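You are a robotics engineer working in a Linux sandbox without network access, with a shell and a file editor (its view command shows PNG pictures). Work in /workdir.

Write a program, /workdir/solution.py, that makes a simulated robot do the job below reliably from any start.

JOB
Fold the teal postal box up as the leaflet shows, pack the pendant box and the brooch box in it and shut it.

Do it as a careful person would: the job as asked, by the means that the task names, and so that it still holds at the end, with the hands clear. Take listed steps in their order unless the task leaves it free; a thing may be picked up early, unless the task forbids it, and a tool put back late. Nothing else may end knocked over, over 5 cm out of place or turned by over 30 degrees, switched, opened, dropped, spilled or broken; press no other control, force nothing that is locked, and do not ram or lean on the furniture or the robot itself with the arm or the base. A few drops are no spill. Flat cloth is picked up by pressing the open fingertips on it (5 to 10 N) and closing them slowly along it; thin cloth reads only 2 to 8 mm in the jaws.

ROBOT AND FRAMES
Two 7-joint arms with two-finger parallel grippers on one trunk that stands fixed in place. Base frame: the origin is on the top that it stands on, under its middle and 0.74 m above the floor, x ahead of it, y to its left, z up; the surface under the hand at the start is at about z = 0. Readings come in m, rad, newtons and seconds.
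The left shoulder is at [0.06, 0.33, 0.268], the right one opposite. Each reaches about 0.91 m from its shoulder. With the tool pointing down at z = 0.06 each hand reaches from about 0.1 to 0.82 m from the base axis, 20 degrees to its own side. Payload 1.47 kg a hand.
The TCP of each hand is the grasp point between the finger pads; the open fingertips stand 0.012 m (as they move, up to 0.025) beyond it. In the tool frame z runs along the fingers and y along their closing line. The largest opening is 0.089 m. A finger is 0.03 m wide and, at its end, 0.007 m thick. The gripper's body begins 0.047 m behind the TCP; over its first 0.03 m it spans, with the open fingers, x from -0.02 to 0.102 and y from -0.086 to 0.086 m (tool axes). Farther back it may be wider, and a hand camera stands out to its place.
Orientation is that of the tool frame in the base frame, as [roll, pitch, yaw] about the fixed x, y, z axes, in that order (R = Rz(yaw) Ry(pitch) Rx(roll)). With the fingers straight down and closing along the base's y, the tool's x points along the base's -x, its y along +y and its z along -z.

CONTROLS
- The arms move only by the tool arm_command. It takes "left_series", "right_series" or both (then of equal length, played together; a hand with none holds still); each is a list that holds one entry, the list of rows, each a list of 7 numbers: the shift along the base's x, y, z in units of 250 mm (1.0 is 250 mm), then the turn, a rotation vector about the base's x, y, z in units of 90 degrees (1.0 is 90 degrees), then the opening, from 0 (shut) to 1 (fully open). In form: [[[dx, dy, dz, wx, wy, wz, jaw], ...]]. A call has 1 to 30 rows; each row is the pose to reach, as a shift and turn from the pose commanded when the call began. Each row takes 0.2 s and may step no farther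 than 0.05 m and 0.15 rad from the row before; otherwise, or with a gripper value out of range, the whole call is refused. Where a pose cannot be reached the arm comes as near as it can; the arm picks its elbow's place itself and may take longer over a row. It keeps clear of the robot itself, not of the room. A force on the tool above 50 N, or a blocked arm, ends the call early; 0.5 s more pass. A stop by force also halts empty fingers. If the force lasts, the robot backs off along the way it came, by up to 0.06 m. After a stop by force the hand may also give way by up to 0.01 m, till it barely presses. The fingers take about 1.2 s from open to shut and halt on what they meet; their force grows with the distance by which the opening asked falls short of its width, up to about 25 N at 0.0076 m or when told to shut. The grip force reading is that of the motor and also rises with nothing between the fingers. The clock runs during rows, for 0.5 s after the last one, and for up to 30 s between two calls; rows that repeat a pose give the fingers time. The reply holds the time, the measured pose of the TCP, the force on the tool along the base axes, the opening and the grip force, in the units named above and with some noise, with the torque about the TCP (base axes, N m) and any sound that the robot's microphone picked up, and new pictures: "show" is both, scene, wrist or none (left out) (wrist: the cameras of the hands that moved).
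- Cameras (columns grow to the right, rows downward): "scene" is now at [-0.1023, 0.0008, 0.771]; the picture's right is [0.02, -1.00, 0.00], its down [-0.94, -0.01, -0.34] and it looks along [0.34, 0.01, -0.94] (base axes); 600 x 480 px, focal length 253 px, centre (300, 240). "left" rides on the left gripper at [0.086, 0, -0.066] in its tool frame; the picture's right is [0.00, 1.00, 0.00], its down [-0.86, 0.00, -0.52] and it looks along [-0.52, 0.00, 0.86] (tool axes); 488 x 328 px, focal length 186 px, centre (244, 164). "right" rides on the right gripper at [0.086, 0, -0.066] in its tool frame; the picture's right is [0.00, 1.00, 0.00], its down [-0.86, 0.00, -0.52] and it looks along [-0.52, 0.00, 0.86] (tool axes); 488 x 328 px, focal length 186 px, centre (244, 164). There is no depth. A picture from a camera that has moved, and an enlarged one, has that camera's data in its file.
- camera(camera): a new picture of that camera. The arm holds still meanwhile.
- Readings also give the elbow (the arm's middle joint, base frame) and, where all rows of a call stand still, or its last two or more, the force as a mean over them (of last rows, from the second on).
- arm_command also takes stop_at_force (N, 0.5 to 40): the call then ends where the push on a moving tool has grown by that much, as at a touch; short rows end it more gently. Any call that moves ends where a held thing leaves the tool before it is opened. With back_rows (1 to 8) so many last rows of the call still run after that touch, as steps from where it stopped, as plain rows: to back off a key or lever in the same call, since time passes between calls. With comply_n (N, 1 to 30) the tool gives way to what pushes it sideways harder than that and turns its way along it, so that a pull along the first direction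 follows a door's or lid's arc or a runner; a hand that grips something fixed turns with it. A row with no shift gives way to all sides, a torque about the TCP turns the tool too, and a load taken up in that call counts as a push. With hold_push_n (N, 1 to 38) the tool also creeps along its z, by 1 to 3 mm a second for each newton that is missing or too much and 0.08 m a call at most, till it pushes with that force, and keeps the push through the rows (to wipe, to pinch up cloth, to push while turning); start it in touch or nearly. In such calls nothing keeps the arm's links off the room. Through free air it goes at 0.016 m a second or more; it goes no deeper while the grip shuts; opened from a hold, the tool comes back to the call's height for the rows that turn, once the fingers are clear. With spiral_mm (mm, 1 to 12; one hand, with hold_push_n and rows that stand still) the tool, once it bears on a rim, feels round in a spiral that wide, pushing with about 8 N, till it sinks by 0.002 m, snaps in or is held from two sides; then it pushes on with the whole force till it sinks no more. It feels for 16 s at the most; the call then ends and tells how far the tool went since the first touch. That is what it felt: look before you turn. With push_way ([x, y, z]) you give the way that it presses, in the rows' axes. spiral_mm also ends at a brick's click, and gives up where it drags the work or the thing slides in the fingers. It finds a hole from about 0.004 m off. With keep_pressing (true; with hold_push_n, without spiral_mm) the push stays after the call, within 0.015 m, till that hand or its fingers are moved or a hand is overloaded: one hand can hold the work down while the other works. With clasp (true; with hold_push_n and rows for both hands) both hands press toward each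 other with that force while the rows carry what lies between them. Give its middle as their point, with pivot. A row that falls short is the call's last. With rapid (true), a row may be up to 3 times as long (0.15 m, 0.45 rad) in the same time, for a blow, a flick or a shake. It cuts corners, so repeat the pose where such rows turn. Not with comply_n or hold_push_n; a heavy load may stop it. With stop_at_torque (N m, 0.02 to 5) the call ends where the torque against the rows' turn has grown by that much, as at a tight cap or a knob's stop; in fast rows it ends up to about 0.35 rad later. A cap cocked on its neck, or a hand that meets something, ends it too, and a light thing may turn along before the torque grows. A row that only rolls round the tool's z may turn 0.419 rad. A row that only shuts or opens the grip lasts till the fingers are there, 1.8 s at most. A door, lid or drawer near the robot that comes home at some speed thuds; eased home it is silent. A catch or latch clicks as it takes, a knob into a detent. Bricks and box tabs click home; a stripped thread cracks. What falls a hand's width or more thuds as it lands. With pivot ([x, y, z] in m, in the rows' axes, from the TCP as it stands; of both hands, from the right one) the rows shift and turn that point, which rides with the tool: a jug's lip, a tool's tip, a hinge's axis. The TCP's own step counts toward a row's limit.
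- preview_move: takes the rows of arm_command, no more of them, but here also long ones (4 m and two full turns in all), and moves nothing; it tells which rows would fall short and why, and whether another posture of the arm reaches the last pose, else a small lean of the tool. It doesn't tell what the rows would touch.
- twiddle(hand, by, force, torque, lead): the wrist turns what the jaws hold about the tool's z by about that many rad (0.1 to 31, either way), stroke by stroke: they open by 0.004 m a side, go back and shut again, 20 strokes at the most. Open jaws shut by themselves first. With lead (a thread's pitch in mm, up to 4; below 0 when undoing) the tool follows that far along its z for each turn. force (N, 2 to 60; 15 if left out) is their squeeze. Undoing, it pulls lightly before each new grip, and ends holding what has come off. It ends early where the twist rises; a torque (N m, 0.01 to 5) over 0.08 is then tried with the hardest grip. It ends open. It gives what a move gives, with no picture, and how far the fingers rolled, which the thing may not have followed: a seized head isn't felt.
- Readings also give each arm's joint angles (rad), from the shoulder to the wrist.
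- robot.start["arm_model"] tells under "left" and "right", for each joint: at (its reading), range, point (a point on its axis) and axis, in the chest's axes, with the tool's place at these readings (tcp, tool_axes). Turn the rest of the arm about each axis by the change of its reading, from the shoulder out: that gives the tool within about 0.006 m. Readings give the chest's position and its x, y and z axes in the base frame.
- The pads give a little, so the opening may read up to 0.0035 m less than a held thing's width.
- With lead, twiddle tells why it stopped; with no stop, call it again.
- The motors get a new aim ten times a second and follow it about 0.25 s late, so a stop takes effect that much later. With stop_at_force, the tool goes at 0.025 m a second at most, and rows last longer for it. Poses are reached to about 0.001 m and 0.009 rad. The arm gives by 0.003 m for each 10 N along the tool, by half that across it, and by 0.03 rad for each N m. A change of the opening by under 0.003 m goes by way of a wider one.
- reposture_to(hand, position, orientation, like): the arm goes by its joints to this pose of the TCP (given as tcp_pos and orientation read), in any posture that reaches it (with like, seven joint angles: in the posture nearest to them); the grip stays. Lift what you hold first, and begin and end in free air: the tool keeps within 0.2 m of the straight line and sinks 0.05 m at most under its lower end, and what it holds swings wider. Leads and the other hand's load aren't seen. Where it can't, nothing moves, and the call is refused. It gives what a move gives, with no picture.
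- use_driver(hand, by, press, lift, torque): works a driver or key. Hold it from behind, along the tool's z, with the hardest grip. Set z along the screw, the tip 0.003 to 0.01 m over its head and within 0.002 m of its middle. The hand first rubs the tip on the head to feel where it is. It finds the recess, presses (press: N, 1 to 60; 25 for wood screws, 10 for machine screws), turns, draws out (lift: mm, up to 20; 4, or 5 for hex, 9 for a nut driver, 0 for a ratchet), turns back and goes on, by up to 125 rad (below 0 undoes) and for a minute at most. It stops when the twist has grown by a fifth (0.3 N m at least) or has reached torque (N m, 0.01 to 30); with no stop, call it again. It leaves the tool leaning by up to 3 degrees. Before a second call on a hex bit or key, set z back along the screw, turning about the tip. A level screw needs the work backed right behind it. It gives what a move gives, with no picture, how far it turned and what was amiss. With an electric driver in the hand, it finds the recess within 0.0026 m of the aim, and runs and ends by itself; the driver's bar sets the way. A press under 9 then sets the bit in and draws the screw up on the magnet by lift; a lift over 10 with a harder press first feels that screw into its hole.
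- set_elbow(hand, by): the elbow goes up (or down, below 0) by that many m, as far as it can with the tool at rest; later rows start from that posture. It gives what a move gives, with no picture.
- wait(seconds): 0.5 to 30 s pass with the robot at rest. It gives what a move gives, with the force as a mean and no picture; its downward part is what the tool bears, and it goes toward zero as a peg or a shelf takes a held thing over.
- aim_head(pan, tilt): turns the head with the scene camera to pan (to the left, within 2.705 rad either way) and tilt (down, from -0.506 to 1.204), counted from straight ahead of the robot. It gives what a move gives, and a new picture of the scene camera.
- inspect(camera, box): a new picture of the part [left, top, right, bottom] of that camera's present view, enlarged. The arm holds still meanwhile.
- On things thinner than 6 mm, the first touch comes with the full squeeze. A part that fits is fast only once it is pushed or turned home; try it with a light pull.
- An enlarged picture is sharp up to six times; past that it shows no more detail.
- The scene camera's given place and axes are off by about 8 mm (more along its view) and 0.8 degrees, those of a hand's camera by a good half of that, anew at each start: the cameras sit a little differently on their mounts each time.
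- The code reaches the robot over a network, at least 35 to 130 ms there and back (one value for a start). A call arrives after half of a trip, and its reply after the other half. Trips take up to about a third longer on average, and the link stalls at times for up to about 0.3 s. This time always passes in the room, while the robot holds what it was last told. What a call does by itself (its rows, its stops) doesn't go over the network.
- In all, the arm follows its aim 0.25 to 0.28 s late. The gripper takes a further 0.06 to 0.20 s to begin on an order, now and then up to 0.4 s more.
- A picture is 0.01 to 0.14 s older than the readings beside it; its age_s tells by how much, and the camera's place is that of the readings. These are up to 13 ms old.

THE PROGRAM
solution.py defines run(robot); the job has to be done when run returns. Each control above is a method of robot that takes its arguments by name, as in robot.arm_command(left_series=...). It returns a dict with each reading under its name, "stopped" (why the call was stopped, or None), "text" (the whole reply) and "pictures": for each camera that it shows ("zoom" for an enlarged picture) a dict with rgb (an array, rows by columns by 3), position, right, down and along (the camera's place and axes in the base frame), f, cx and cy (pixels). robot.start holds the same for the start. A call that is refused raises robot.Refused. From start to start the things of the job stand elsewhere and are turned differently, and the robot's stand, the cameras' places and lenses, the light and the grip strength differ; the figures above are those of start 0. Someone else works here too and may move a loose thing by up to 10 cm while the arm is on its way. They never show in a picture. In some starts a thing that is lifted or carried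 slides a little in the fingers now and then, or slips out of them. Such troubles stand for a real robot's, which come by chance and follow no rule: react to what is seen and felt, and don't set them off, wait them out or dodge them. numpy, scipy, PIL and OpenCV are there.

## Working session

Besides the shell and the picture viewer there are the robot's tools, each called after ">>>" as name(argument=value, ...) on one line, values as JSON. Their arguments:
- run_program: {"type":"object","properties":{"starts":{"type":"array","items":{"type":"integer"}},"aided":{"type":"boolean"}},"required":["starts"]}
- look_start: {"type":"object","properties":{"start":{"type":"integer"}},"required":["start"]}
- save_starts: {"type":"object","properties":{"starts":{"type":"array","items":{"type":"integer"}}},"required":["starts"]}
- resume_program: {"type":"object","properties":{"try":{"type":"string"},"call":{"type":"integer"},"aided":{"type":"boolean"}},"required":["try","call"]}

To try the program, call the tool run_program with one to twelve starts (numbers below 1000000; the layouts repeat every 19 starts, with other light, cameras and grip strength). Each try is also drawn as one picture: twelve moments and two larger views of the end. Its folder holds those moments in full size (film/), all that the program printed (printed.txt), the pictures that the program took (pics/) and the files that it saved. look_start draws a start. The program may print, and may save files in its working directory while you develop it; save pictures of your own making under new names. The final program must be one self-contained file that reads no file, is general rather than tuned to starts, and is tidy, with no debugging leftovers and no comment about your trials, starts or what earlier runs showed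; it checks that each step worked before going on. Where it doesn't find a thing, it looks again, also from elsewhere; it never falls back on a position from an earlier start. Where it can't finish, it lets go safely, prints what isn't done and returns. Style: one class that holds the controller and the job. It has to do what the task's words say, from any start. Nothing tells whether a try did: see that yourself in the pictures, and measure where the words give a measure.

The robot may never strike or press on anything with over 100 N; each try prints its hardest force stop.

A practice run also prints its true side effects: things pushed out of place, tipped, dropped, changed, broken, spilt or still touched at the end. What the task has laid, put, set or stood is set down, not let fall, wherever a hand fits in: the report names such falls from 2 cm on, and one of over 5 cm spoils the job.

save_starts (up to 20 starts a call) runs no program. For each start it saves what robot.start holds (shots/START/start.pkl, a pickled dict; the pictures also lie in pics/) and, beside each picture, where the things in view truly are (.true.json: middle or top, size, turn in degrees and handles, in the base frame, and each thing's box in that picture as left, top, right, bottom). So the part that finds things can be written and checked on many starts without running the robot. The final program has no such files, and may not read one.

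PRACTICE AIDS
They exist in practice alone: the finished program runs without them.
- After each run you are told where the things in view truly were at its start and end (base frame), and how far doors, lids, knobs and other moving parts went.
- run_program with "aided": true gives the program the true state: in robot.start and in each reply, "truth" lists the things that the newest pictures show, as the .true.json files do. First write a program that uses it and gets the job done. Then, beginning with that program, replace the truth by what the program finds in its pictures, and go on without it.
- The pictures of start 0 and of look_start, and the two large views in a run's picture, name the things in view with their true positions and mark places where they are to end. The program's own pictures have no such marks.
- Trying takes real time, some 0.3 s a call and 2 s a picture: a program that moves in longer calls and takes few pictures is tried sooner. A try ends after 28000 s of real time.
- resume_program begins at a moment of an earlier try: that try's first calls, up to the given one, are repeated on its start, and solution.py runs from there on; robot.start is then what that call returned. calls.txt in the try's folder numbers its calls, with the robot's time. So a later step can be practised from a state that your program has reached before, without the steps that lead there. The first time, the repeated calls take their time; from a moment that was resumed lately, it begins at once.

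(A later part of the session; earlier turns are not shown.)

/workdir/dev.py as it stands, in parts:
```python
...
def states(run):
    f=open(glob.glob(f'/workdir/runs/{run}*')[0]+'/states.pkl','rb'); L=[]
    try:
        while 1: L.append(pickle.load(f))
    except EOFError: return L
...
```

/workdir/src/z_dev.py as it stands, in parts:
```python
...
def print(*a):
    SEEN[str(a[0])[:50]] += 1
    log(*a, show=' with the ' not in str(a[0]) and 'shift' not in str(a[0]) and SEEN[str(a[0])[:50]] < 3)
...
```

>>> run_program(starts=[2,4,6,7,8,9], aided=true)

```text
start 2: the program ran to its end; ended at 1067 s after 645 calls; force stops 10, the hardest at 66 N; side effects: none; picture: runs/067_start2/film.png
truly, at the start (base frame, m): teal postal box middle [0.146, 0.003, 0.002], turned -87.0 degrees; pendant box middle [0.139, 0.24, 0.009], turned -75.0 degrees; teal postal box inside top [0.147, 0.003, 0.003], turned -87.0 degrees; brooch box middle [0.175, -0.277, 0.009], turned 39.0 degrees; postal box leaflet middle [0.547, -0.034, 0.133], turned -76.0 degrees; teal postal box left lid wing middle [0.311, 0.11, 0.002], turned to 0.0 degrees (shut 90.0, open 0.0); teal postal box lid flap middle [0.391, 0.015, 0.002], turned to 0.0 degrees (shut 90.0, open 0.0); teal postal box right lid wing middle [0.321, -0.087, 0.002], turned to 0.0 degrees (shut 90.0, open 0.0); teal postal box lid middle [0.314, 0.012, 0.002], turned to -0.0 degrees (shut 90.0, open 0.0); teal postal box left back ear middle [0.226, 0.116, 0.002], turned to 0.0 degrees (shut 90.0, open 0.0); teal postal box right back ear middle [0.237, -0.101, 0.002], turned to 0.0 degrees (shut 90.0, open 0.0); teal postal box back wall middle [0.232, 0.007, 0.002], turned to -0.0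 degrees (shut 90.0, open 0.0); teal postal box left side middle [0.14, 0.112, 0.002], turned to 0.0 degrees (shut 90.0, open 0.0); teal postal box right side middle [0.151, -0.106, 0.002], turned to 0.0 degrees (shut 90.0, open 0.0)
truly, at the end (base frame, m): teal postal box middle [0.273, -0.14, 0.002], turned 42.0 degrees; pendant box middle [0.452, -0.449, 0.009], turned -90.0 degrees; teal postal box inside top [0.272, -0.139, 0.003], turned 42.0 degrees; brooch box middle [0.175, -0.277, 0.009], turned 39.0 degrees; teal postal box inner wall middle [0.33, -0.202, 0.064], turned to 4.8 degrees (shut 90.0, open 0.0); teal postal box wall top middle [0.335, -0.208, 0.04], turned to 51.2 degrees (shut 90.0, open 0.0); teal postal box left front ear middle [0.271, -0.23, 0.028], turned to 80.1 degrees (shut 90.0, open 0.0); teal postal box front wall middle [0.326, -0.198, 0.019], turned to 50.9 degrees (shut 90.0, open 0.0); teal postal box right front ear middle [0.368, -0.145, 0.031], turned to 76.2 degrees (shut 90.0, open 0.0); teal postal box left side middle [0.206, -0.201, 0.024], turned to 81.1 degrees (shut 90.0, open 0.0); teal postal box left back ear middle [0.183, -0.138, 0.028], turned to 86.8 degrees (shut 90.0, open 0.0); teal postal box right side middle [0.341, -0.077, 0.023], turned to 73.0 degrees (shut 90.0, open 0.0); teal postal box right back ear middle [0.281, -0.047, 0.03], turned to 85.4 degrees (shut 90.0, open 0.0); teal postal box back wall middle [0.214, -0.076, 0.002], turned to 0.0 degrees (shut 90.0, open 0.0); postal box leaflet middle [0.547, -0.034, 0.133], turned -76.0 degrees; teal postal box right lid wing middle [0.23, 0.053, 0.002], turned to 0.4 degrees (shut 90.0, open 0.0)
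truly, parts that move: teal postal box left lid wing turns from 90 (shut) to 0 (open) degrees: 0 at the start, 0 to 0.4 on the way, 0.3 at the end; teal postal box lid flap turns from 90 (shut) to 0 (open) degrees: 0 at the start, 0 to 0.3 on the way, 0.3 at the end; teal postal box right lid wing turns from 90 (shut) to 0 (open) degrees: 0 at the start, 0 to 0.6 on the way, 0.4 at the end; teal postal box lid turns from 90 (shut) to 0 (open) degrees: -0 at the start, -0.2 to 6 on the way, -0 at the end; teal postal box left back ear turns from 90 (shut) to 0 (open) degrees: 0 at the start, -5.5 to 168.1 on the way, 86.8 at the end; teal postal box right back ear turns from 90 (shut) to 0 (open) degrees: 0 at the start, 0 to 164.6 on the way, 85.4 at the end; teal postal box back wall turns from 90 (shut) to 0 (open) degrees: -0 at the start, -0.3 to 6.1 on the way, 0 at the end; teal postal box left side turns from 90 (shut) to 0 (open) degrees: 0 at the start, 0 to 137.1 on the way, 81.1 at the end
easured one
   STOP 77 out of reach, approached as far as the arm can: row 1 (row 1: the arm  [-0.3, -0.8, 0.1] [-0.8, -0.1, 0.4]
   ! 77 left hand out of reach, approached as far as the arm can: row 1 (row 1: the arm would meet the other arm; short by 0.007
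  setback: the left hand was stopped: out of reach, approached as far as the arm can: row 1 (row 1: the arm would meet the other arm; short by 0.007 m and 0.0 rad)
   STOP 88 out of reach, approached as far as the arm can: row 1 (row 1: the arm  [0.0, 0.8, -0.5] [0.0, 0.0, -0.3]
   ! 88 left hand out of reach, approached as far as the arm can: row 1 (row 1: the arm would meet the other arm; short by 0.005
  setback: the left hand was stopped: out of reach, approached as far as the arm can: row 1 (row 1: the arm would meet the other arm; short by 0.005 m and 0.0 rad)
  setback: the left arm was stopped: off its way
  setback: the left arm was stopped: off its way
  setback: the right arm was stopped: stopped (right hand): the held thing left the tool; the commanded pose is now the measured one
   ! 379 heard: thud
   STOP 424 stopped in row 24 (right hand): the force on the tool passed its limit [-1.8, 1.7, 6.7] [3.6, -2.0, 0.9]
  setback: the right hand was stopped: stopped in row 24 (right hand): the force on the tool passed its limit at 57 N (the readings are from after the stop); the commanded pose is now the measured one
   STOP 448 stopped in row 25 (right hand): the force on the tool passed its limit [-1.7, 3.4, 7.8] [0.7, -4.5, 7.7]
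   STOP 470 stopped in row 24 (right hand): the force on the tool passed its limit [-0.7, 1.7, 4.2] [-0.3, -1.4, 6.5]
   STOP 492 stopped in row 25 (right hand): the force on the tool passed its limit [-2.0, 2.2, 5.1] [-1.0, -3.3, 8.9]
   STOP 516 stopped in row 24 (right hand): the force on the tool passed its limit [-1.7, 2.1, 4.5] [-0.5, -0.4, 7.8]
   STOP 538 stopped in row 25 (right hand): the force on the tool passed its limit [-1.4, 2.2, 5.0] [-0.3, -2.1, 7.1]
   STOP 561 stopped in row 25 (right hand): the force on the tool passed its limit [-1.6, 2.8, 5.2] [-0.3, -1.1, 7.2]
   STOP 585 stopped in row 24 (right hand): the force on the tool passed its limit [1.1, 1.0, 4.3] [-1.1, -1.1, 7.9]
   STOP 607 stopped in row 23 (right hand): the force on the tool passed its limit [0.4, 2.0, 4.4] [0.9, -2.1, 3.9]
   STOP 630 stopped in row 24 (right hand): the force on the tool passed its limit [-1.8, 3.2, 6.6] [-0.8, 0.6, 5.0]
Not done: could not lock the front wall.

start 4: the program ran to its end; ended at 1005 s after 607 calls; force stops 0; side effects: none; picture: runs/067_start4/film.png
truly, at the start (base frame, m): teal postal box middle [0.184, -0.001, 0.002], turned 81.0 degrees; pendant box middle [0.2, -0.292, 0.009], turned 168.0 degrees; teal postal box inside top [0.182, -0.001, 0.003], turned 81.0 degrees; brooch box middle [0.102, 0.219, 0.009], turned 59.0 degrees; teal postal box right front ear middle [0.29, 0.092, 0.002], turned to -0.0 degrees (shut 90.0, open 0.0); teal postal box inner wall middle [0.32, -0.023, 0.002], turned to -0.0 degrees (shut 90.0, open 0.0); teal postal box wall top middle [0.295, -0.019, 0.002], turned to -0.0 degrees (shut 90.0, open 0.0); teal postal box front wall middle [0.27, -0.015, 0.002], turned to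 -0.0 degrees (shut 90.0, open 0.0); teal postal box right side middle [0.202, 0.107, 0.002], turned to 0.0 degrees (shut 90.0, open 0.0); teal postal box left front ear middle [0.254, -0.123, 0.002], turned to -0.0 degrees (shut 90.0, open 0.0); teal postal box right back ear middle [0.117, 0.121, 0.002], turned to 0.0 degrees (shut 90.0, open 0.0); teal postal box back wall middle [0.098, 0.013, 0.002], turned to -0.0 degrees (shut 90.0, open 0.0); teal postal box left side middle [0.166, -0.109, 0.002], turned to 0.0 degrees (shut 90.0, open 0.0)
truly, at the end (base frame, m): teal postal box inside top [0.232, -0.233, 0.003], turned 11.0 degrees; teal postal box wall top middle [0.245, -0.295, 0.047], turned to 82.4 degrees (shut 90.0, open 0.0); teal postal box lid middle [0.231, -0.228, 0.045], turned to 94.3 degrees (shut 90.0, open 0.0); teal postal box right lid wing middle [0.311, -0.214, 0.028], turned to 95.2 degrees (shut 90.0, open 0.0); teal postal box right side middle [0.318, -0.218, 0.024], turned to 89.6 degrees (shut 90.0, open 0.0); teal postal box inner wall middle [0.244, -0.291, 0.025], turned to 96.6 degrees (shut 90.0, open 0.0); teal postal box lid flap middle [0.243, -0.286, 0.025], turned to 85.3 degrees (shut 90.0, open 0.0); teal postal box front wall middle [0.245, -0.298, 0.024], turned to 89.4 degrees (shut 90.0, open 0.0); teal postal box back wall middle [0.22, -0.171, 0.024], turned to 87.3 degrees (shut 90.0, open 0.0); teal postal box left side middle [0.148, -0.251, 0.024], turned to 89.5 degrees (shut 90.0, open 0.0)
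truly, parts that move: teal postal box right front ear turns from 90 (shut) to 0 (open) degrees: -0 at the start, -8.2 to 141.5 on the way, 89.6 at the end; teal postal box inner wall turns from 90 (shut) to 0 (open) degrees: -0 at the start, -0 to 109.1 on the way, 96.6 at the end; teal postal box wall top turns from 90 (shut) to 0 (open) degrees: -0 at the start, -0 to 104.3 on the way, 82.4 at the end; teal postal box front wall turns from 90 (shut) to 0 (open) degrees: -0 at the start, -0 to 90.6 on the way, 89.4 at the end; teal postal box right side turns from 90 (shut) to 0 (open) degrees: 0 at the start, 0 to 138.4 on the way, 89.6 at the end; teal postal box left front ear turns from 90 (shut) to 0 (open) degrees: -0 at the start, -6.5 to 143.5 on the way, 89.6 at the end; teal postal box right back ear turns from 90 (shut) to 0 (open) degrees: 0 at the start, -8.2 to 169 on the way, 89.4 at the end; teal postal box back wall turns from 90 (shut) to 0 (open) degrees: -0 at the start, -0.7 to 90.6 on the way, 87.3 at the end
The postal box is folded, packed and shut.

start 6: the program ran to its end; ended at 1085 s after 622 calls; force stops 1, the hardest at 63 N; side effects: none; picture: runs/067_start6/film.png
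truly, at the start (base frame, m): teal postal box middle [0.257, 0.312, 0.002], turned -145.0 degrees; pendant box middle [0.481, 0.516, 0.009], turned 93.0 degrees; teal postal box inside top [0.258, 0.311, 0.003], turned -145.0 degrees; brooch box middle [0.203, 0.004, 0.009], turned 125.0 degrees; postal box leaflet middle [0.499, 0.026, 0.133], turned -144.0 degrees; teal postal box lid flap middle [0.398, 0.112, 0.002], turned to 0.0 degrees (shut 90.0, open 0.0); teal postal box lid middle [0.354, 0.175, 0.002], turned to -0.0 degrees (shut 90.0, open 0.0); teal postal box left side middle [0.347, 0.375, 0.002], turned to 0.0 degrees (shut 90.0, open 0.0); teal postal box left front ear middle [0.295, 0.448, 0.002], turned to -0.0 degrees (shut 90.0, open 0.0); teal postal box left lid wing middle [0.436, 0.229, 0.002], turned to 0.0 degrees (shut 90.0, open 0.0); teal postal box right lid wing middle [0.275, 0.116, 0.002], turned to 0.0 degrees (shut 90.0, open 0.0); teal postal box left back ear middle [0.396, 0.304, 0.002], turned to 0.0 degrees (shut 90.0, open 0.0); teal postal box back wall middle [0.307, 0.241, 0.002], turned to -0.0 degrees (shut 90.0, open 0.0); teal postal box front wall middle [0.207, 0.383, 0.002], turned to -0.0 degrees (shut 90.0, open 0.0); teal postal box right back ear middle [0.218, 0.179, 0.002], turned to 0.0 degrees (shut 90.0, open 0.0); teal postal box right side middle [0.168, 0.249, 0.002], turned to 0.0 degrees (shut 90.0, open 0.0)
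truly, at the end (base frame, m): teal postal box middle [0.32, 0.365, 0.002], turned 41.0 degrees; teal postal box inside top [0.318, 0.366, 0.003], turned 41.0 degrees; teal postal box wall top middle [0.359, 0.319, 0.047], turned to 82.2 degrees (shut 90.0, open 0.0); teal postal box front wall middle [0.361, 0.316, 0.024], turned to 89.4 degrees (shut 90.0, open 0.0); teal postal box inner wall middle [0.357, 0.321, 0.025], turned to 96.9 degrees (shut 90.0, open 0.0); teal postal box lid middle [0.315, 0.37, 0.045], turned to 94.5 degrees (shut 90.0, open 0.0); teal postal box left side middle [0.254, 0.309, 0.024], turned to 89.5 degrees (shut 90.0, open 0.0); teal postal box right lid wing middle [0.378, 0.421, 0.028], turned to 94.2 degrees (shut 90.0, open 0.0); teal postal box right side middle [0.385, 0.421, 0.024], turned to 89.7 degrees (shut 90.0, open 0.0); teal postal box back wall middle [0.277, 0.414, 0.024], turned to 87.3 degrees (shut 90.0, open 0.0); postal box leaflet middle [0.521, 0.006, 0.133], turned -143.0 degrees
truly, parts that move: teal postal box lid flap turns from 90 (shut) to 0 (open) degrees: 0 at the start, 0 to 92.2 on the way, 85 at the end; teal postal box lid turns from 90 (shut) to 0 (open) degrees: -0 at the start, -0.3 to 94.6 on the way, 94.5 at the end; teal postal box left side turns from 90 (shut) to 0 (open) degrees: 0 at the start, 0 to 135.7 on the way, 89.5 at the end; teal postal box left front ear turns from 90 (shut) to 0 (open) degrees: -0 at the start, -2.6 to 143 on the way, 89.6 at the end; teal postal box left lid wing turns from 90 (shut) to 0 (open) degrees: 0 at the start, 0 to 171.8 on the way, 95.3 at the end; teal postal box right lid wing turns from 90 (shut) to 0 (open) degrees: 0 at the start, 0 to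 170.9 on the way, 94.2 at the end; teal postal box left back ear turns from 90 (shut) to 0 (open) degrees: 0 at the start, -2.5 to 165.4 on the way, 89.4 at the end; teal postal box back wall turns from 90 (shut) to 0 (open) degrees: -0 at the start, -0.2 to 90.6 on the way, 87.3 at the end
   STOP 316 stopped in row 25 (left hand): the force on the tool passed its limit  [2.2, 1.3, 5.2] [-1.7, -2.1, 3.3]
  setback: the left hand was stopped: stopped in row 25 (left hand): the force on the tool passed its limit at 63 N (the readings are from after the stop); the commanded pose is now the measured one
The postal box is folded, packed and shut.

start 7: the program ran to its end; ended at 1083 s after 662 calls; force stops 0; side effects: none; picture: runs/067_start7/film.png
truly, at the start (base frame, m): teal postal box middle [0.168, -0.034, 0.002], turned 109.0 degrees; pendant box middle [0.167, -0.241, 0.009], turned 100.0 degrees; teal postal box inside top [0.167, -0.035, 0.003], turned 109.0 degrees; brooch box middle [0.251, 0.182, 0.009], turned -153.0 degrees; teal postal box left front ear middle [0.288, -0.109, 0.002], turned to -0.0 degrees (shut 90.0, open 0.0); teal postal box inner wall middle [0.299, 0.01, 0.002], turned to -0.0 degrees (shut 90.0, open 0.0); teal postal box left side middle [0.204, -0.138, 0.002], turned to 0.0 degrees (shut 90.0, open 0.0); teal postal box wall top middle [0.275, 0.002, 0.002], turned to -0.0 degrees (shut 90.0, open 0.0); teal postal box right front ear middle [0.218, 0.097, 0.002], turned to -0.0 degrees (shut 90.0, open 0.0); teal postal box front wall middle [0.251, -0.007, 0.002], turned to -0.0 degrees (shut 90.0, open 0.0); teal postal box left back ear middle [0.122, -0.165, 0.002], turned to 0.0 degrees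 (shut 90.0, open 0.0); teal postal box right side middle [0.133, 0.069, 0.002], turned to 0.0 degrees (shut 90.0, open 0.0)
truly, at the end (base frame, m): teal postal box middle [0.242, 0.194, 0.002], turned 160.0 degrees; teal postal box inside top [0.242, 0.192, 0.003], turned 160.0 degrees; teal postal box wall top middle [0.263, 0.251, 0.047], turned to 82.1 degrees (shut 90.0, open 0.0); teal postal box lid middle [0.24, 0.187, 0.045], turned to 94.1 degrees (shut 90.0, open 0.0); teal postal box front wall middle [0.264, 0.254, 0.024], turned to 89.4 degrees (shut 90.0, open 0.0); teal postal box inner wall middle [0.262, 0.247, 0.025], turned to 97.0 degrees (shut 90.0, open 0.0); teal postal box left lid wing middle [0.316, 0.161, 0.028], turned to 95.1 degrees (shut 90.0, open 0.0); teal postal box left side middle [0.323, 0.164, 0.024], turned to 89.6 degrees (shut 90.0, open 0.0); teal postal box right lid wing middle [0.165, 0.217, 0.028], turned to 95.5 degrees (shut 90.0, open 0.0); teal postal box right side middle [0.161, 0.223, 0.024], turned to 89.4 degrees (shut 90.0, open 0.0); teal postal box back wall middle [0.22, 0.132, 0.024], turned to 87.3 degrees (shut 90.0, open 0.0)
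truly, parts that move: teal postal box left front ear turns from 90 (shut) to 0 (open) degrees: -0 at the start, -9.4 to 143.1 on the way, 89.6 at the end; teal postal box inner wall turns from 90 (shut) to 0 (open) degrees: -0 at the start, -0 to 108.4 on the way, 97 at the end; teal postal box left side turns from 90 (shut) to 0 (open) degrees: 0 at the start, -0.1 to 139 on the way, 89.6 at the end; teal postal box wall top turns from 90 (shut) to 0 (open) degrees: -0 at the start, -0 to 98.6 on the way, 82.1 at the end; teal postal box right front ear turns from 90 (shut) to 0 (open) degrees: -0 at the start, -5.3 to 143.8 on the way, 89.6 at the end; teal postal box front wall turns from 90 (shut) to 0 (open) degrees: -0 at the start, -0 to 90.6 on the way, 89.4 at the end; teal postal box left back ear turns from 90 (shut) to 0 (open) degrees: 0 at the start, -9.4 to 168.1 on the way, 89.4 at the end; teal postal box right side turns from 90 (shut) to 0 (open) degrees: 0 at the start, 0 to 137 on the way, 89.4 at the end
  setback: the fingers closed to 0 mm, not to 52 mm
The postal box is folded, packed and shut.

start 8: the program ran to its end; ended at 1065 s after 651 calls; force stops 0; side effects: none; picture: runs/067_start8/film.png
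truly, at the start (base frame, m): teal postal box middle [0.137, 0.015, 0.002], turned 91.0 degrees; pendant box middle [0.259, -0.191, 0.009], turned 3.0 degrees; teal postal box inside top [0.135, 0.015, 0.003], turned 91.0 degrees; brooch box middle [0.22, 0.236, 0.009], turned -8.0 degrees; teal postal box right front ear middle [0.224, 0.126, 0.002], turned to -0.0 degrees (shut 90.0, open 0.0); teal postal box inner wall middle [0.275, 0.018, 0.002], turned to -0.0 degrees (shut 90.0, open 0.0); teal postal box left front ear middle [0.229, -0.092, 0.002], turned to -0.0 degrees (shut 90.0, open 0.0); teal postal box wall top middle [0.25, 0.018, 0.002], turned to -0.0 degrees (shut 90.0, open 0.0); teal postal box front wall middle [0.224, 0.017, 0.002], turned to -0.0 degrees (shut 90.0, open 0.0); teal postal box right side middle [0.135, 0.125, 0.002], turned to 0.0 degrees (shut 90.0, open 0.0); teal postal box left side middle [0.14, -0.094, 0.002], turned to 0.0 degrees (shut 90.0, open 0.0)
truly, at the end (base frame, m): teal postal box inside top [0.232, -0.2, 0.003], turned 13.0 degrees; teal postal box wall top middle [0.246, -0.262, 0.047], turned to 82.3 degrees (shut 90.0, open 0.0); teal postal box lid middle [0.231, -0.195, 0.045], turned to 94.4 degrees (shut 90.0, open 0.0); teal postal box inner wall middle [0.245, -0.258, 0.025], turned to 96.7 degrees (shut 90.0, open 0.0); teal postal box front wall middle [0.247, -0.265, 0.024], turned to 89.4 degrees (shut 90.0, open 0.0); teal postal box lid flap middle [0.244, -0.253, 0.025], turned to 85.2 degrees (shut 90.0, open 0.0); teal postal box right lid wing middle [0.31, -0.179, 0.028], turned to 94.6 degrees (shut 90.0, open 0.0); teal postal box right side middle [0.317, -0.182, 0.024],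 turned to 89.6 degrees (shut 90.0, open 0.0); teal postal box back wall middle [0.217, -0.139, 0.024], turned to 87.3 degrees (shut 90.0, open 0.0); teal postal box left side middle [0.148, -0.222, 0.024], turned to 89.5 degrees (shut 90.0, open 0.0)
truly, parts that move: teal postal box right front ear turns from 90 (shut) to 0 (open) degrees: -0 at the start, -6.5 to 143.9 on the way, 89.6 at the end; teal postal box inner wall turns from 90 (shut) to 0 (open) degrees: -0 at the start, -0 to 108.9 on the way, 96.7 at the end; teal postal box left front ear turns from 90 (shut) to 0 (open) degrees: -0 at the start, -3.5 to 148.5 on the way, 89.6 at the end; teal postal box wall top turns from 90 (shut) to 0 (open) degrees: -0 at the start, -0 to 97.6 on the way, 82.3 at the end; teal postal box front wall turns from 90 (shut) to 0 (open) degrees: -0 at the start, -0 to 90.6 on the way, 89.4 at the end; teal postal box right side turns from 90 (shut) to 0 (open) degrees: 0 at the start, 0 to 137.6 on the way, 89.6 at the end; teal postal box left side turns from 90 (shut) to 0 (open) degrees: 0 at the start, 0 to 136.1 on the way, 89.5 at the end; teal postal box right back ear turns from 90 (shut) to 0 (open) degrees: 0 at the start, -6.5 to 169.9 on the way, 89.4 at the end
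The postal box is folded, packed and shut.

start 9: the program ran to its end; ended at 1382 s after 779 calls; force stops 4, the hardest at 75 N; side effects: none; picture: runs/067_start9/film.png
truly, at the start (base frame, m): teal postal box middle [0.099, 0.164, 0.002], turned -114.0 degrees; pendant box middle [0.216, 0.43, 0.009], turned -101.0 degrees; teal postal box inside top [0.101, 0.163, 0.003], turned -114.0 degrees; brooch box middle [0.092, -0.136, 0.009], turned 133.0 degrees; postal box leaflet middle [0.5, 0.141, 0.133], turned -83.0 degrees; teal postal box lid flap middle [0.323, 0.064, 0.002], turned to 0.0 degrees (shut 90.0, open 0.0); teal postal box lid middle [0.253, 0.095, 0.002], turned to -0.0 degrees (shut 90.0, open 0.0); teal postal box right lid wing middle [0.215, 0.004, 0.002], turned to 0.0 degrees (shut 90.0, open 0.0); teal postal box left lid wing middle [0.295, 0.184, 0.002], turned to 0.0 degrees (shut 90.0, open 0.0); teal postal box back wall middle [0.178, 0.128, 0.002], turned to -0.0 degrees (shut 90.0, open 0.0); teal postal box right back ear middle [0.133, 0.029, 0.002], turned to 0.0 degrees (shut 90.0, open 0.0); teal postal box left back ear middle [0.222, 0.228, 0.002], turned to 0.0 degrees (shut 90.0, open 0.0); teal postal box right side middle [0.055, 0.064, 0.002], turned to 0.0 degrees (shut 90.0, open 0.0); teal postal box left side middle [0.144, 0.263, 0.002], turned to 0.0 degrees (shut 90.0, open 0.0)
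truly, at the end (base frame, m): teal postal box middle [0.367, 0.011, 0.017], turned -165.0 degrees; pendant box middle [0.401, 0.55, 0.009], turned -90.0 degrees; teal postal box inside top [0.368, 0.009, 0.018], turned -165.0 degrees; brooch box middle [0.552, 0.399, 0.009], turned 45.0 degrees; postal box leaflet middle [0.418, -0.239, 0.159], turned -44.0 degrees; teal postal box wall top middle [0.354, 0.057, 0.076], turned to 81.8 degrees (shut 90.0, open 0.0); teal postal box front wall middle [0.352, 0.066, 0.054], turned to 89.4 degrees (shut 90.0, open 0.0); teal postal box lid middle [0.412, -0.149, 0.011], turned to -3.2 degrees (shut 90.0, open 0.0); teal postal box back wall middle [0.39, -0.071, 0.004], turned to 20.9 degrees (shut 90.0, open 0.0); teal postal box right side middle [0.285, -0.018, 0.039], turned to 88.8 degrees (shut 90.0, open 0.0); teal postal box left lid wing middle [0.507, -0.126, 0.011], turned to 0.3 degrees (shut 90.0, open 0.0); teal postal box left side middle [0.453, 0.029, 0.039], turned to 88.7 degrees (shut 90.0, open 0.0); teal postal box left back ear middle [0.444, -0.036, 0.024], turned to 86.7 degrees (shut 90.0, open 0.0)
truly, parts that move: teal postal box lid flap turns from 90 (shut) to 0 (open) degrees: 0 at the start, 0 to 0.3 on the way, 0.3 at the end; teal postal box lid turns from 90 (shut) to 0 (open) degrees: -0 at the start, -3.2 to 0.6 on the way, -3.2 at the end; teal postal box right lid wing turns from 90 (shut) to 0 (open) degrees: 0 at the start, -0.8 to 0.3 on the way, -0.8 at the end; teal postal box left lid wing turns from 90 (shut) to 0 (open) degrees: 0 at the start, 0 to 0.3 on the way, 0.3 at the end; teal postal box back wall turns from 90 (shut) to 0 (open) degrees: -0 at the start, -0.1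 to 84.8 on the way, 20.9 at the end; teal postal box right back ear turns from 90 (shut) to 0 (open) degrees: 0 at the start, -3.7 to 168.8 on the way, 88.2 at the end; teal postal box left back ear turns from 90 (shut) to 0 (open) degrees: 0 at the start, -5.3 to 166 on the way, 86.7 at the end; teal postal box right side turns from 90 (shut) to 0 (open) degrees: 0 at the start, 0 to 136.2 on the way, 88.8 at the end
side); the commanded pose is now the measured one
   STOP 455 stopped in row 8 (right hand): the arm was blocked; the commanded pose [-0.6, 0.1, 0.1] [0.3, 0.0, 0.1]
  setback: the right hand was stopped: stopped in row 8 (right hand): the arm was blocked; the commanded pose is now the measured one
   STOP 468 stopped in row 8 (right hand): the arm was blocked; the commanded pose [0.7, -0.5, 0.8] [-0.5, -0.6, 0.2]
   STOP 481 stopped in row 8 (right hand): the arm was blocked; the commanded pose [0.7, -0.3, -0.5] [0.2, -1.0, -0.2]
   STOP 494 stopped in row 8 (right hand): the arm was blocked; the commanded pose [0.4, -0.2, 1.5] [0.8, 0.0, 0.3]
   STOP 507 stopped in row 8 (right hand): the arm was blocked; the commanded pose [1.0, 0.8, -0.1] [-0.2, -0.2, 0.5]
   STOP 521 stopped in row 8 (right hand): the arm was blocked; the commanded pose [0.2, 0.5, 0.8] [-0.4, 0.6, -0.2]
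   STOP 534 stopped in row 8 (right hand): the arm was blocked; the commanded pose [0.0, -0.4, -0.5] [0.6, 0.4, -0.8]
   STOP 547 stopped in row 8 (right hand): the arm was blocked; the commanded pose [0.8, -0.5, 0.2] [0.4, 0.6, 0.9]
   STOP 566 stopped in row 5 (right hand): the arm was blocked (hand on something  [-0.3, -0.5, 3.1] [0.1, 0.9, -0.7]
   STOP 585 stopped in row 5 (right hand): the arm was blocked (hand on something  [-0.3, -0.7, 2.2] [0.7, 0.1, -0.1]
   STOP 604 stopped in row 5 (right hand): the arm was blocked (hand on something  [0.0, 0.5, 3.1] [-0.1, -0.1, -0.7]
   STOP 623 stopped in row 5 (right hand): the arm was blocked (hand on something  [0.2, -0.1, 1.7] [0.7, -0.2, 0.7]
   STOP 642 stopped in row 5 (right hand): the arm was blocked (hand on something  [-0.1, -0.2, 2.8] [-0.5, 0.8, 0.3]
   STOP 661 stopped in row 5 (right hand): the arm was blocked (hand on something  [0.7, -1.5, 1.4] [0.5, 0.4, -0.4]
   STOP 684 stopped in row 4 (left hand): the force on the tool passed its limit a [1.7, 1.1, 6.5] [0.7, -1.2, 3.2]
  setback: the left hand was stopped: stopped in row 4 (left hand): the force on the tool passed its limit at 53 N (the readings are from after the stop); the commanded pose is now the measured one
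   STOP 701 stopped in row 4 (left hand): the force on the tool passed its limit a [2.1, 2.4, 7.8] [0.3, 0.0, 3.2]
   STOP 718 stopped in row 4 (left hand): the force on the tool passed its limit a [-1.9, 2.3, -3.6] [0.9, 1.6, 2.8]
  setback: the postal box is not to be seen
Not done: could not fold the left wing and fold the right wing and fold the flap.
```

```bash
cd /workdir; head -30 runs/067_start2/log.txt | cut -c1-170; echo ...; grep -n -v "q0\.\|q1\." runs/067_start2/log.txt | sed -n '18,70p' | cut -c1-150
```

```text
   [1] postal  q0.92 137,-10,-87 err 12.7 -9.0 -0.3
   [1] pendant q1.00 132,228,102 err -6.6 -11.6 -2.6
   [1] brooch  q1.00 168,-291,38 err -6.6 -14.2 -0.5
   LEAFLET 2 [547. -34. -76.] est err [  8.3 -10.9] -0.7
   [37] calibra q0.87 147,4,-87 err -0.4 0.8 -0.1
   [39] pendant q0.99 140,242,103 err 1.2 2.0 -1.7
   [45] pendant q0.80 140,242,105 err 0.6 1.7 0.1
   STOP 49 stopped in row 10 (right hand): the held thing left the tool; the comm [-0.2, 0.6, 0.3] [0.0, -0.3, 1.1]
   [53] pendant q0.79 200,289,101 err -0.0 1.2 0.5
  setback: the right hand was stopped: stopped in row 10 (right hand): the held thing left the tool; the commanded pose is now the measured one
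   [54] pendant q0.85 200,289,101 err -0.4 1.4 -0.3
   [58] pendant q0.74 198,286,101 err -1.9 -1.6 0.2
   [70] pendant q0.99 451,-450,90 err -1.4 -0.9 0.3
   [71] brooch  q1.00 177,-280,39 err 2.4 -2.6 0.1
   [76] brooch  q0.74 174,-277,39 err -1.5 -0.2 0.2
   STOP 77 out of reach, approached as far as the arm can: row 1 (row 1: the arm  [-0.3, -0.8, 0.1] [-0.8, -0.1, 0.4]
   ! 77 left hand out of reach, approached as far as the arm can: row 1 (row 1: the arm would meet the other arm; short by 0.007
   [81] brooch  q0.75 174,-277,39 err -1.2 0.1 0.1
  setback: the left hand was stopped: out of reach, approached as far as the arm can: row 1 (row 1: the arm would meet the other arm; short by 0.007 m and 0.0 rad)
   [82] brooch  q1.00 178,-280,38 err 2.6 -3.4 -0.8
   [87] brooch  q0.74 174,-277,39 err -1.3 0.2 -0.0
   STOP 88 out of reach, approached as far as the arm can: row 1 (row 1: the arm  [0.0, 0.8, -0.5] [0.0, 0.0, -0.3]
   ! 88 left hand out of reach, approached as far as the arm can: row 1 (row 1: the arm would meet the other arm; short by 0.005
   [92] brooch  q0.74 174,-277,39 err -1.1 0.3 0.1
  setback: the left hand was stopped: out of reach, approached as far as the arm can: row 1 (row 1: the arm would meet the other arm; short by 0.005 m and 0.0 rad)
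   [93] brooch  q1.00 177,-280,39 err 2.2 -3.3 -0.4
  setback: the left arm was stopped: off its way
   [97] brooch  q1.00 177,-280,38 err 2.4 -3.5 -0.9
  setback: the left arm was stopped: off its way
   shift from [147.   4. -87.] to [122.   4. -77.]
...
43:fold the left side with the left hand
45:      peek ls=137
47:fold the left front ear with the left hand
50:fold the left back ear with the left hand
53:fold the right front ear with the left hand
58:   shift from [ 214.  -92. -131.] to [ 314. -242.   19.]
61:fold the right back ear with the left hand
64:curl the front wall with the right hand
67:lock the front wall with the right hand
74:   STOP 378 stopped (right hand): the held thing left the tool; the commanded pose [0.3, -0.5, 0.1] [0.2, 0.6, 1.8]
75:  setback: the right arm was stopped: stopped (right hand): the held thing left the tool; the commanded pose is now the measured one
76:lock the front wall with the right hand
77:   ! 379 heard: thud
80:   shift from [ 236. -100.   70.] to [ 311. -175.   40.]
83:lock the front wall with the right hand
86:   STOP 424 stopped in row 24 (right hand): the force on the tool passed its limit [-1.8, 1.7, 6.7] [3.6, -2.0, 0.9]
88:  setback: the right hand was stopped: stopped in row 24 (right hand): the force on the tool passed its limit at 57 N (the readings are from after 
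89:lock the front wall with the right hand
92:   STOP 448 stopped in row 25 (right hand): the force on the tool passed its limit [-1.7, 3.4, 7.8] [0.7, -4.5, 7.7]
94:  setback: the right hand was stopped: stopped in row 25 (right hand): the force on the tool passed its limit at 57 N (the readings are from after 
95:lock the front wall with the right hand
98:   STOP 470 stopped in row 24 (right hand): the force on the tool passed its limit [-0.7, 1.7, 4.2] [-0.3, -1.4, 6.5]
100:  setback: the right hand was stopped: stopped in row 24 (right hand): the force on the tool passed its limit at 66 N (the readings are from after
101:lock the front wall with the right hand
104:   STOP 492 stopped in row 25 (right hand): the force on the tool passed its limit [-2.0, 2.2, 5.1] [-1.0, -3.3, 8.9]
106:  setback: the right hand was stopped: stopped in row 25 (right hand): the force on the tool passed its limit at 59 N (the readings are from after
107:lock the front wall with the right hand
110:   STOP 516 stopped in row 24 (right hand): the force on the tool passed its limit [-1.7, 2.1, 4.5] [-0.5, -0.4, 7.8]
112:  setback: the right hand was stopped: stopped in row 24 (right hand): the force on the tool passed its limit at 55 N (the readings are from after
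113:lock the front wall with the right hand
116:   STOP 538 stopped in row 25 (right hand): the force on the tool passed its limit [-1.4, 2.2, 5.0] [-0.3, -2.1, 7.1]
118:  setback: the right hand was stopped: stopped in row 25 (right hand): the force on the tool passed its limit at 65 N (the readings are from after
119:lock the front wall with the right hand
122:   STOP 561 stopped in row 25 (right hand): the force on the tool passed its limit [-1.6, 2.8, 5.2] [-0.3, -1.1, 7.2]
124:  setback: the right hand was stopped: stopped in row 25 (right hand): the force on the tool passed its limit at 59 N (the readings are from after
125:lock the front wall with the right hand
128:   STOP 585 stopped in row 24 (right hand): the force on the tool passed its limit [1.1, 1.0, 4.3] [-1.1, -1.1, 7.9]
130:  setback: the right hand was stopped: stopped in row 24 (right hand): the force on the tool passed its limit at 64 N (the readings are from after
131:lock the front wall with the right hand
134:   STOP 607 stopped in row 23 (right hand): the force on the tool passed its limit [0.4, 2.0, 4.4] [0.9, -2.1, 3.9]
136:  setback: the right hand was stopped: stopped in row 23 (right hand): the force on the tool passed its limit at 62 N (the readings are from after
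137:lock the front wall with the right hand
140:   STOP 630 stopped in row 24 (right hand): the force on the tool passed its limit [-1.8, 3.2, 6.6] [-0.8, 0.6, 5.0]
142:  setback: the right hand was stopped: stopped in row 24 (right hand): the force on the tool passed its limit at 60 N (the readings are from after
143:Not done: could not lock the front wall.
```

```bash
cd /workdir; grep -A14 "^curl" runs/067_start6/log.txt | cut -c1-150; for s in 2 4 7 8 9; do grep -A6 "^curl" runs/067_start$s/log.txt | grep "fw=" | head -2| cut -c1-150; done; awk '$1>=300 && $1<=345' runs/067_start6/trace.txt | cut -c1-100
```

```text
curl the front wall with the left hand
   [276] postal  q0.76 318,201,132 err 0.6 -0.2 -0.1
   [300] postal  q0.74 318,199,132 err 0.5 -0.1 -0.2 fw=37(35) wt=45
lock the front wall with the left hand
   [305] postal  q0.73 318,199,132 err 0.2 -0.2 -0.2 ls=76
   [314] postal  q0.75 319,201,132 err 0.1 0.5 -0.1
   STOP 316 stopped in row 25 (left hand): the force on the tool passed its limit  [2.2, 1.3, 5.2] [-1.7, -2.1, 3.3]
   [322] postal  q0.78 313,195,132 err -0.1 -0.1 -0.4 fw=53(49) ls=83(80) rs=83(81) rfe=78
  setback: the left hand was stopped: stopped in row 25 (left hand): the force on the tool passed its limit at 63 N (the readings are from after the s
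lock the front wall with the left hand
   [327] postal  q0.77 313,196,132 err 0.2 -0.3 -0.5 wt=55(52)
   [337] postal  q0.77 313,197,132 err 0.0 0.4 -0.4
   ! 345 heard: click, click
   [350] postal  q0.68 314,198,131 err 0.0 -0.1 -0.6 fw=91 wt=86(82) iw=95(98) ls=91(89) lfe=90 rs=91(89) rfe=90
fold the back wall with the left hand
   [330] postal  q0.69 315,-244,18 err 0.9 -0.0 0.1 fw=38(36) wt=46(44)
   [356] postal  q0.33 322,-264,18 tilt21 err 6.4 -6.2 0.5 fw=86(68) wt=85(82) iw=95(10) ls=100(84) lfe=90(86) rs=90(84) rfe=90(86)
   [285] postal  q0.77 156,67,140 err -0.4 0.7 0.4 fw=35 wt=54(52) rs=76
   [303] postal  q0.69 165,117,88 err 0.4 -1.1 0.5 fw=35(33) wt=9(49)
   [304] postal  q0.76 176,144,92 err 0.6 -0.4 0.4 fw=35(33) wt=10(44)
   [321] postal  q0.69 340,49,193 err -0.1 0.3 -0.5 fw=45 wt=28(20) ls=75(73)
306 r [  0.1  24.4 106.5] w44 [ 0.3  0.2 -0.1] [0.3 0.1 0.3]
307 r [-0.  24.6 16.7] w44 [ 0.2 -0.2  1. ] [-0.4  1.2  0.2]
308 r [ 0.2 23.5  9.1] w44 [-0.5  0.5 -0.3] [-0.9  1.3  7.5]
309 r [ 0.7 23.4  8.5] w45 [-0.5 -0.6  0.1] [-2.9  5.3 16.6]
310 r [ 1.4 22.5  8.6] w46 [ 0.  -0.1 -0.6] [-3.3  7.8 26.1]
311 r [ 1.4 22.2  8.6] w46 [-0.   0.3  0.4] [-3.   8.5 27.4]
315 l [  -3.  -167.8   27.2] w42 [-1.5 -1.4 -0.4] [-3.1  7.5 27.1]
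316 l [ -1.5 -47.4  41.5] w31 [-0.5 -2.5  5.2] [-0.4  2.7  3.3]
318 l [ -0.2 -45.3  97. ] w33 [0.1 0.6 0.6] [-0.4  1.6  2.8]
319 r [  1.4  24.8 104. ] w50 [ 0.3 -0.7  0. ] [-0.   0.1 -0.2]
328 r [ -0.1  24.1 113.6] w44 [ 0.2 -0.2  0.4] [ 1.1 -0.6  0.1]
329 r [ 0.1 23.7 16.6] w44 [-0.5  0.2  0. ] [ 0.6  0.5 -0.1]
330 r [ 0.5 23.4  9.2] w44 [0.  0.4 0. ] [-1.   2.1  9.5]
331 r [ 1.3 23.1  8.7] w45 [ 0.1 -0.3  0.6] [-2.3  6.  19.4]
332 r [ 1.3 22.9  8.5] w46 [ 0.4 -0.   0.6] [-3.2  6.7 22.1]
333 r [ 1.4 22.7  8.5] w46 [0.5 0.4 0.6] [-4.   8.6 27.1]
334 r [ 1.7 22.3  8.5] w46 [-0.1  0.5  0.8] [-4.9  7.6 27.2]
338 l [  -0.4 -168.5   27.5] w42 [-0.3 -0.4  0.2] [-4.6  7.6 26. ]
339 l [ -0.1 -52.8   5.6] w30 [-2.   2.3  0.7] [-3.5  6.9 27.3]
340 r [-0.5 24.3 60.7] w52 [-0.4  0.   0.5] [0.1 0.1 0.3]
341 l [  0.2 -60.4   5.6] w9 [0.7 1.1 0.3] [ 0.5 -0.5 -0.5]
342 l [ -0.  -60.4   5.7] w9 [0.2 1.  0.5] [0.2 1.  0.5]
343 l [ -0.1 -60.2   6.8] w30 [ 0.2  0.9 -0.2] [ 0.2 -0.2  0. ]
344 l [  0.9 -54.3  55.6] w5 [0.3 0.1 1.3] [-0.6 -0.1  0.5]
345 l [ -0.6 -55.6  48. ] w5 [ 6.4 -2.  11.8] [ 0.5 -0.3  0.1]
```

```bash
cd /workdir; grep -n "LEAFLET\|tight\|shift" runs/067_start9/log.txt | head -20 | cut -c1-150; grep -n -B3 -A12 "^fold the back wall" runs/067_start9/log.txt | head -42 | cut -c1-190
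```

```text
4:   LEAFLET 2 [500. 141. -83.] est err [-2.7  0.4] 0.3
13:   shift from [ 99. 164. 246.] to [174.  64. 246.]
22:   shift from [151.  75. 246.] to [326.  50. 186.]
67-   STOP 390 stopped in row 26 (left hand): the held thing left the tool; the comma [-0.7, -0.2, -0.3] [-4.9, -5.1, 27.2]
68-   ! 398 heard: click, click
69-   [403] postal  q0.74 362,16,195 err 0.3 0.2 0.2 fw=91(89) wt=85(82) iw=93(97) ls=91(89) rs=91(89) rfe=91
70:fold the back wall with the left hand
71-   [408] postal  q0.82 362,15,195 err 0.3 0.7 0.1
72-      peek bw=85
73-   [431] postal  q0.83 363,14,195 tilt32 err -0.0 1.5 -0.1 bw=32 reared
74-fold the left wing with the left hand
75-   [440] postal  q0.78 363,16,195 tilt32 err -0.9 0.1 -0.2 reared
76-   STOP 442 stopped in row 8 (right hand): the arm was blocked (hand on something  [0.4, 0.6, 0.2] [-0.7, 0.3, 0.5]
77-   [448] postal  q0.79 363,16,195 tilt32 err -0.7 -0.1 -0.2 reared
78-  setback: the right hand was stopped: stopped in row 8 (right hand): the arm was blocked (hand on something outside); the commanded pose is now the measured one
79-fold the left wing with the left hand
80-   [453] postal  q0.78 363,16,195 tilt32 err -0.6 0.0 -0.1 wt=77(82) reared
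81-   STOP 455 stopped in row 8 (right hand): the arm was blocked; the commanded pose [-0.6, 0.1, 0.1] [0.3, 0.0, 0.1]
82-   [461] postal  q0.76 363,16,195 tilt32 err -0.9 -0.0 -0.1 reared
```

View /workdir/runs/067_start9/film.png

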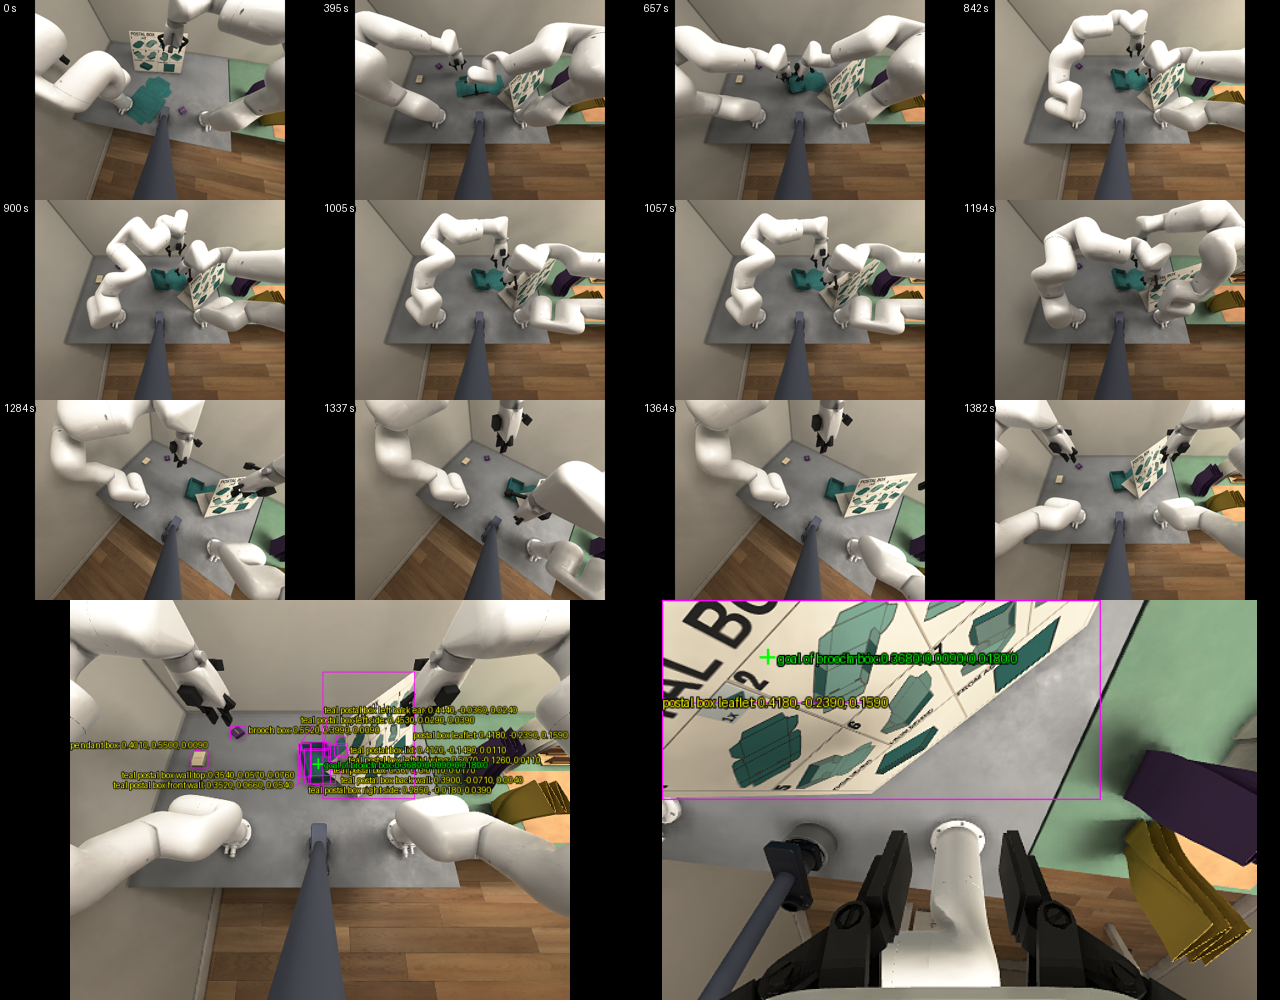

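```bash
cd /workdir; head -24 runs/067_start9/log.txt | cut -c1-150; ls runs/067_start9/pics | head -40 | tr '\n' ' '; python - <<'EOF'
from dev import *
for k,thing,c,sh in states('067_start9')[:12]: print(k['count'],thing,k['leaflet'],k['table'],k['edge_heights'],[ (t['centre'],t['yaw']) for n,t in (k['truth'] or {}).items() if 'leaflet' in n])
EOF
```

```text
   [1] postal  q0.86 97,168,246 err -2.7 -3.6 -0.3
   [1] pendant q0.35 438,616,-30 err 222.0 186.1 -19.3
   [1] brooch  q1.00 90,-135,-48 err -2.1 0.6 -0.8
   LEAFLET 2 [500. 141. -83.] est err [-2.7  0.4] 0.3
   [33] calibra q0.90 99,164,246 err 0.5 -0.4 -0.2
   [35] pendant q0.66 216,431,78 err 0.5 0.6 -1.4
   [42] pendant q0.70 215,431,79 err -0.9 1.3 0.3
   [53] pendant q0.72 402,549,90 err 0.8 -0.6 -0.3
   [54] brooch  q1.00 92,-138,-47 err 0.2 -1.9 0.2
   [63] brooch  q0.90 92,-137,-47 err -0.0 -1.2 -0.5
   [75] brooch  q0.79 551,400,-135 err -0.7 0.6 -0.0
   [76] brooch  q1.00 553,398,-133 err 1.4 -0.7 1.7
   shift from [ 99. 164. 246.] to [174.  64. 246.]
   [85] postal  q0.81 89,160,241 err 0.3 -0.7 -0.1
   [90] postal  q0.83 90,160,241 err 0.1 -0.5 -0.2
   STOP 94 stopped in row 19 (right hand): the held thing left the tool; the comm [-0.4, 0.4, -0.1] [-1.6, 0.7, 2.8]
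   [100] postal  q0.86 152,77,246 err -0.1 -0.2 0.2
fold the left side with the left hand
   [108] postal  q0.88 151,77,246 err 0.2 -0.6 0.2
      peek ls=137
   [133] postal  q0.88 151,75,246 err 0.4 -1.0 0.3 ls=81
   shift from [151.  75. 246.] to [326.  50. 186.]
   [141] postal  q0.83 151,75,246 err 0.4 -0.6 0.1
   STOP 146 out of reach, approached as far as the arm can: row 1 (row 1: the arm  [1.2, 0.1, -0.4] [0.1, 0.5, 0.0]
000_left.json 000_left.png 000_right.json 000_right.png 000_scene.json 000_scene.png 001_scene.json 001_scene.png 008_scene.json 008_scene.png 011_left.json 011_left.png 016_left.json 016_left.png 023_left.json 023_left.png 029_right.json 029_right.png 034_right.json 034_right.png 041_right.json 041_right.png 042_scene.json 042_scene.png 043_scene.json 043_scene.png 044_scene.json 044_scene.png 053_left.json 053_left.png 067_left.json 067_left.png 068_scene.json 068_scene.png 079_left.json 079_left.png 094_left.json 094_left.png 095_scene.json 095_scene.png 1 postal box None [264.  88.  90.] [ 3000. -1000.   250.  3000.] [([0.5, 0.141, 0.133], -83.0)]
1 pendant box [404.3 131.4 -82.7] [264.  88.  90.] [ 3000. -1000.   250.  3000.] [([0.5, 0.141, 0.133], -83.0)]
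1 brooch box [404.3 131.4 -82.7] [264.  88.  90.] [ 3000. -1000.   250.  3000.] [([0.5, 0.141, 0.133], -83.0)]
35 pendant box None [272.  88.  90.] [ 3000. -1000.   250.  3000.] []
42 pendant box None [272.  88.  90.] [ 3000. -1000.   250.  3000.] [([0.5, 0.141, 0.133], -83.0)]
53 pendant box None [272.  88.  90.] [ 3000. -1000.   250.  3000.] [([0.5, 0.141, 0.133], -83.0)]
54 brooch box None [272.  88.  90.] [ 3000. -1000.   250.  3000.] [([0.5, 0.141, 0.133], -83.0)]
63 brooch box None [272.  88.  90.] [ 3000. -1000.   250.  3000.] [([0.316, -0.343, 0.133], -40.0)]
75 brooch box None [272.  88.  90.] [ 3000. -1000.   250.  3000.] []
76 brooch box None [272.  88.  90.] [ 3000. -1000.   250.  3000.] []
85 postal box None [272.  88.  90.] [ 3000. -1000.   250.  3000.] []
90 postal box None [272.  88.  90.] [ 3000. -1000.   250.  3000.] []
```

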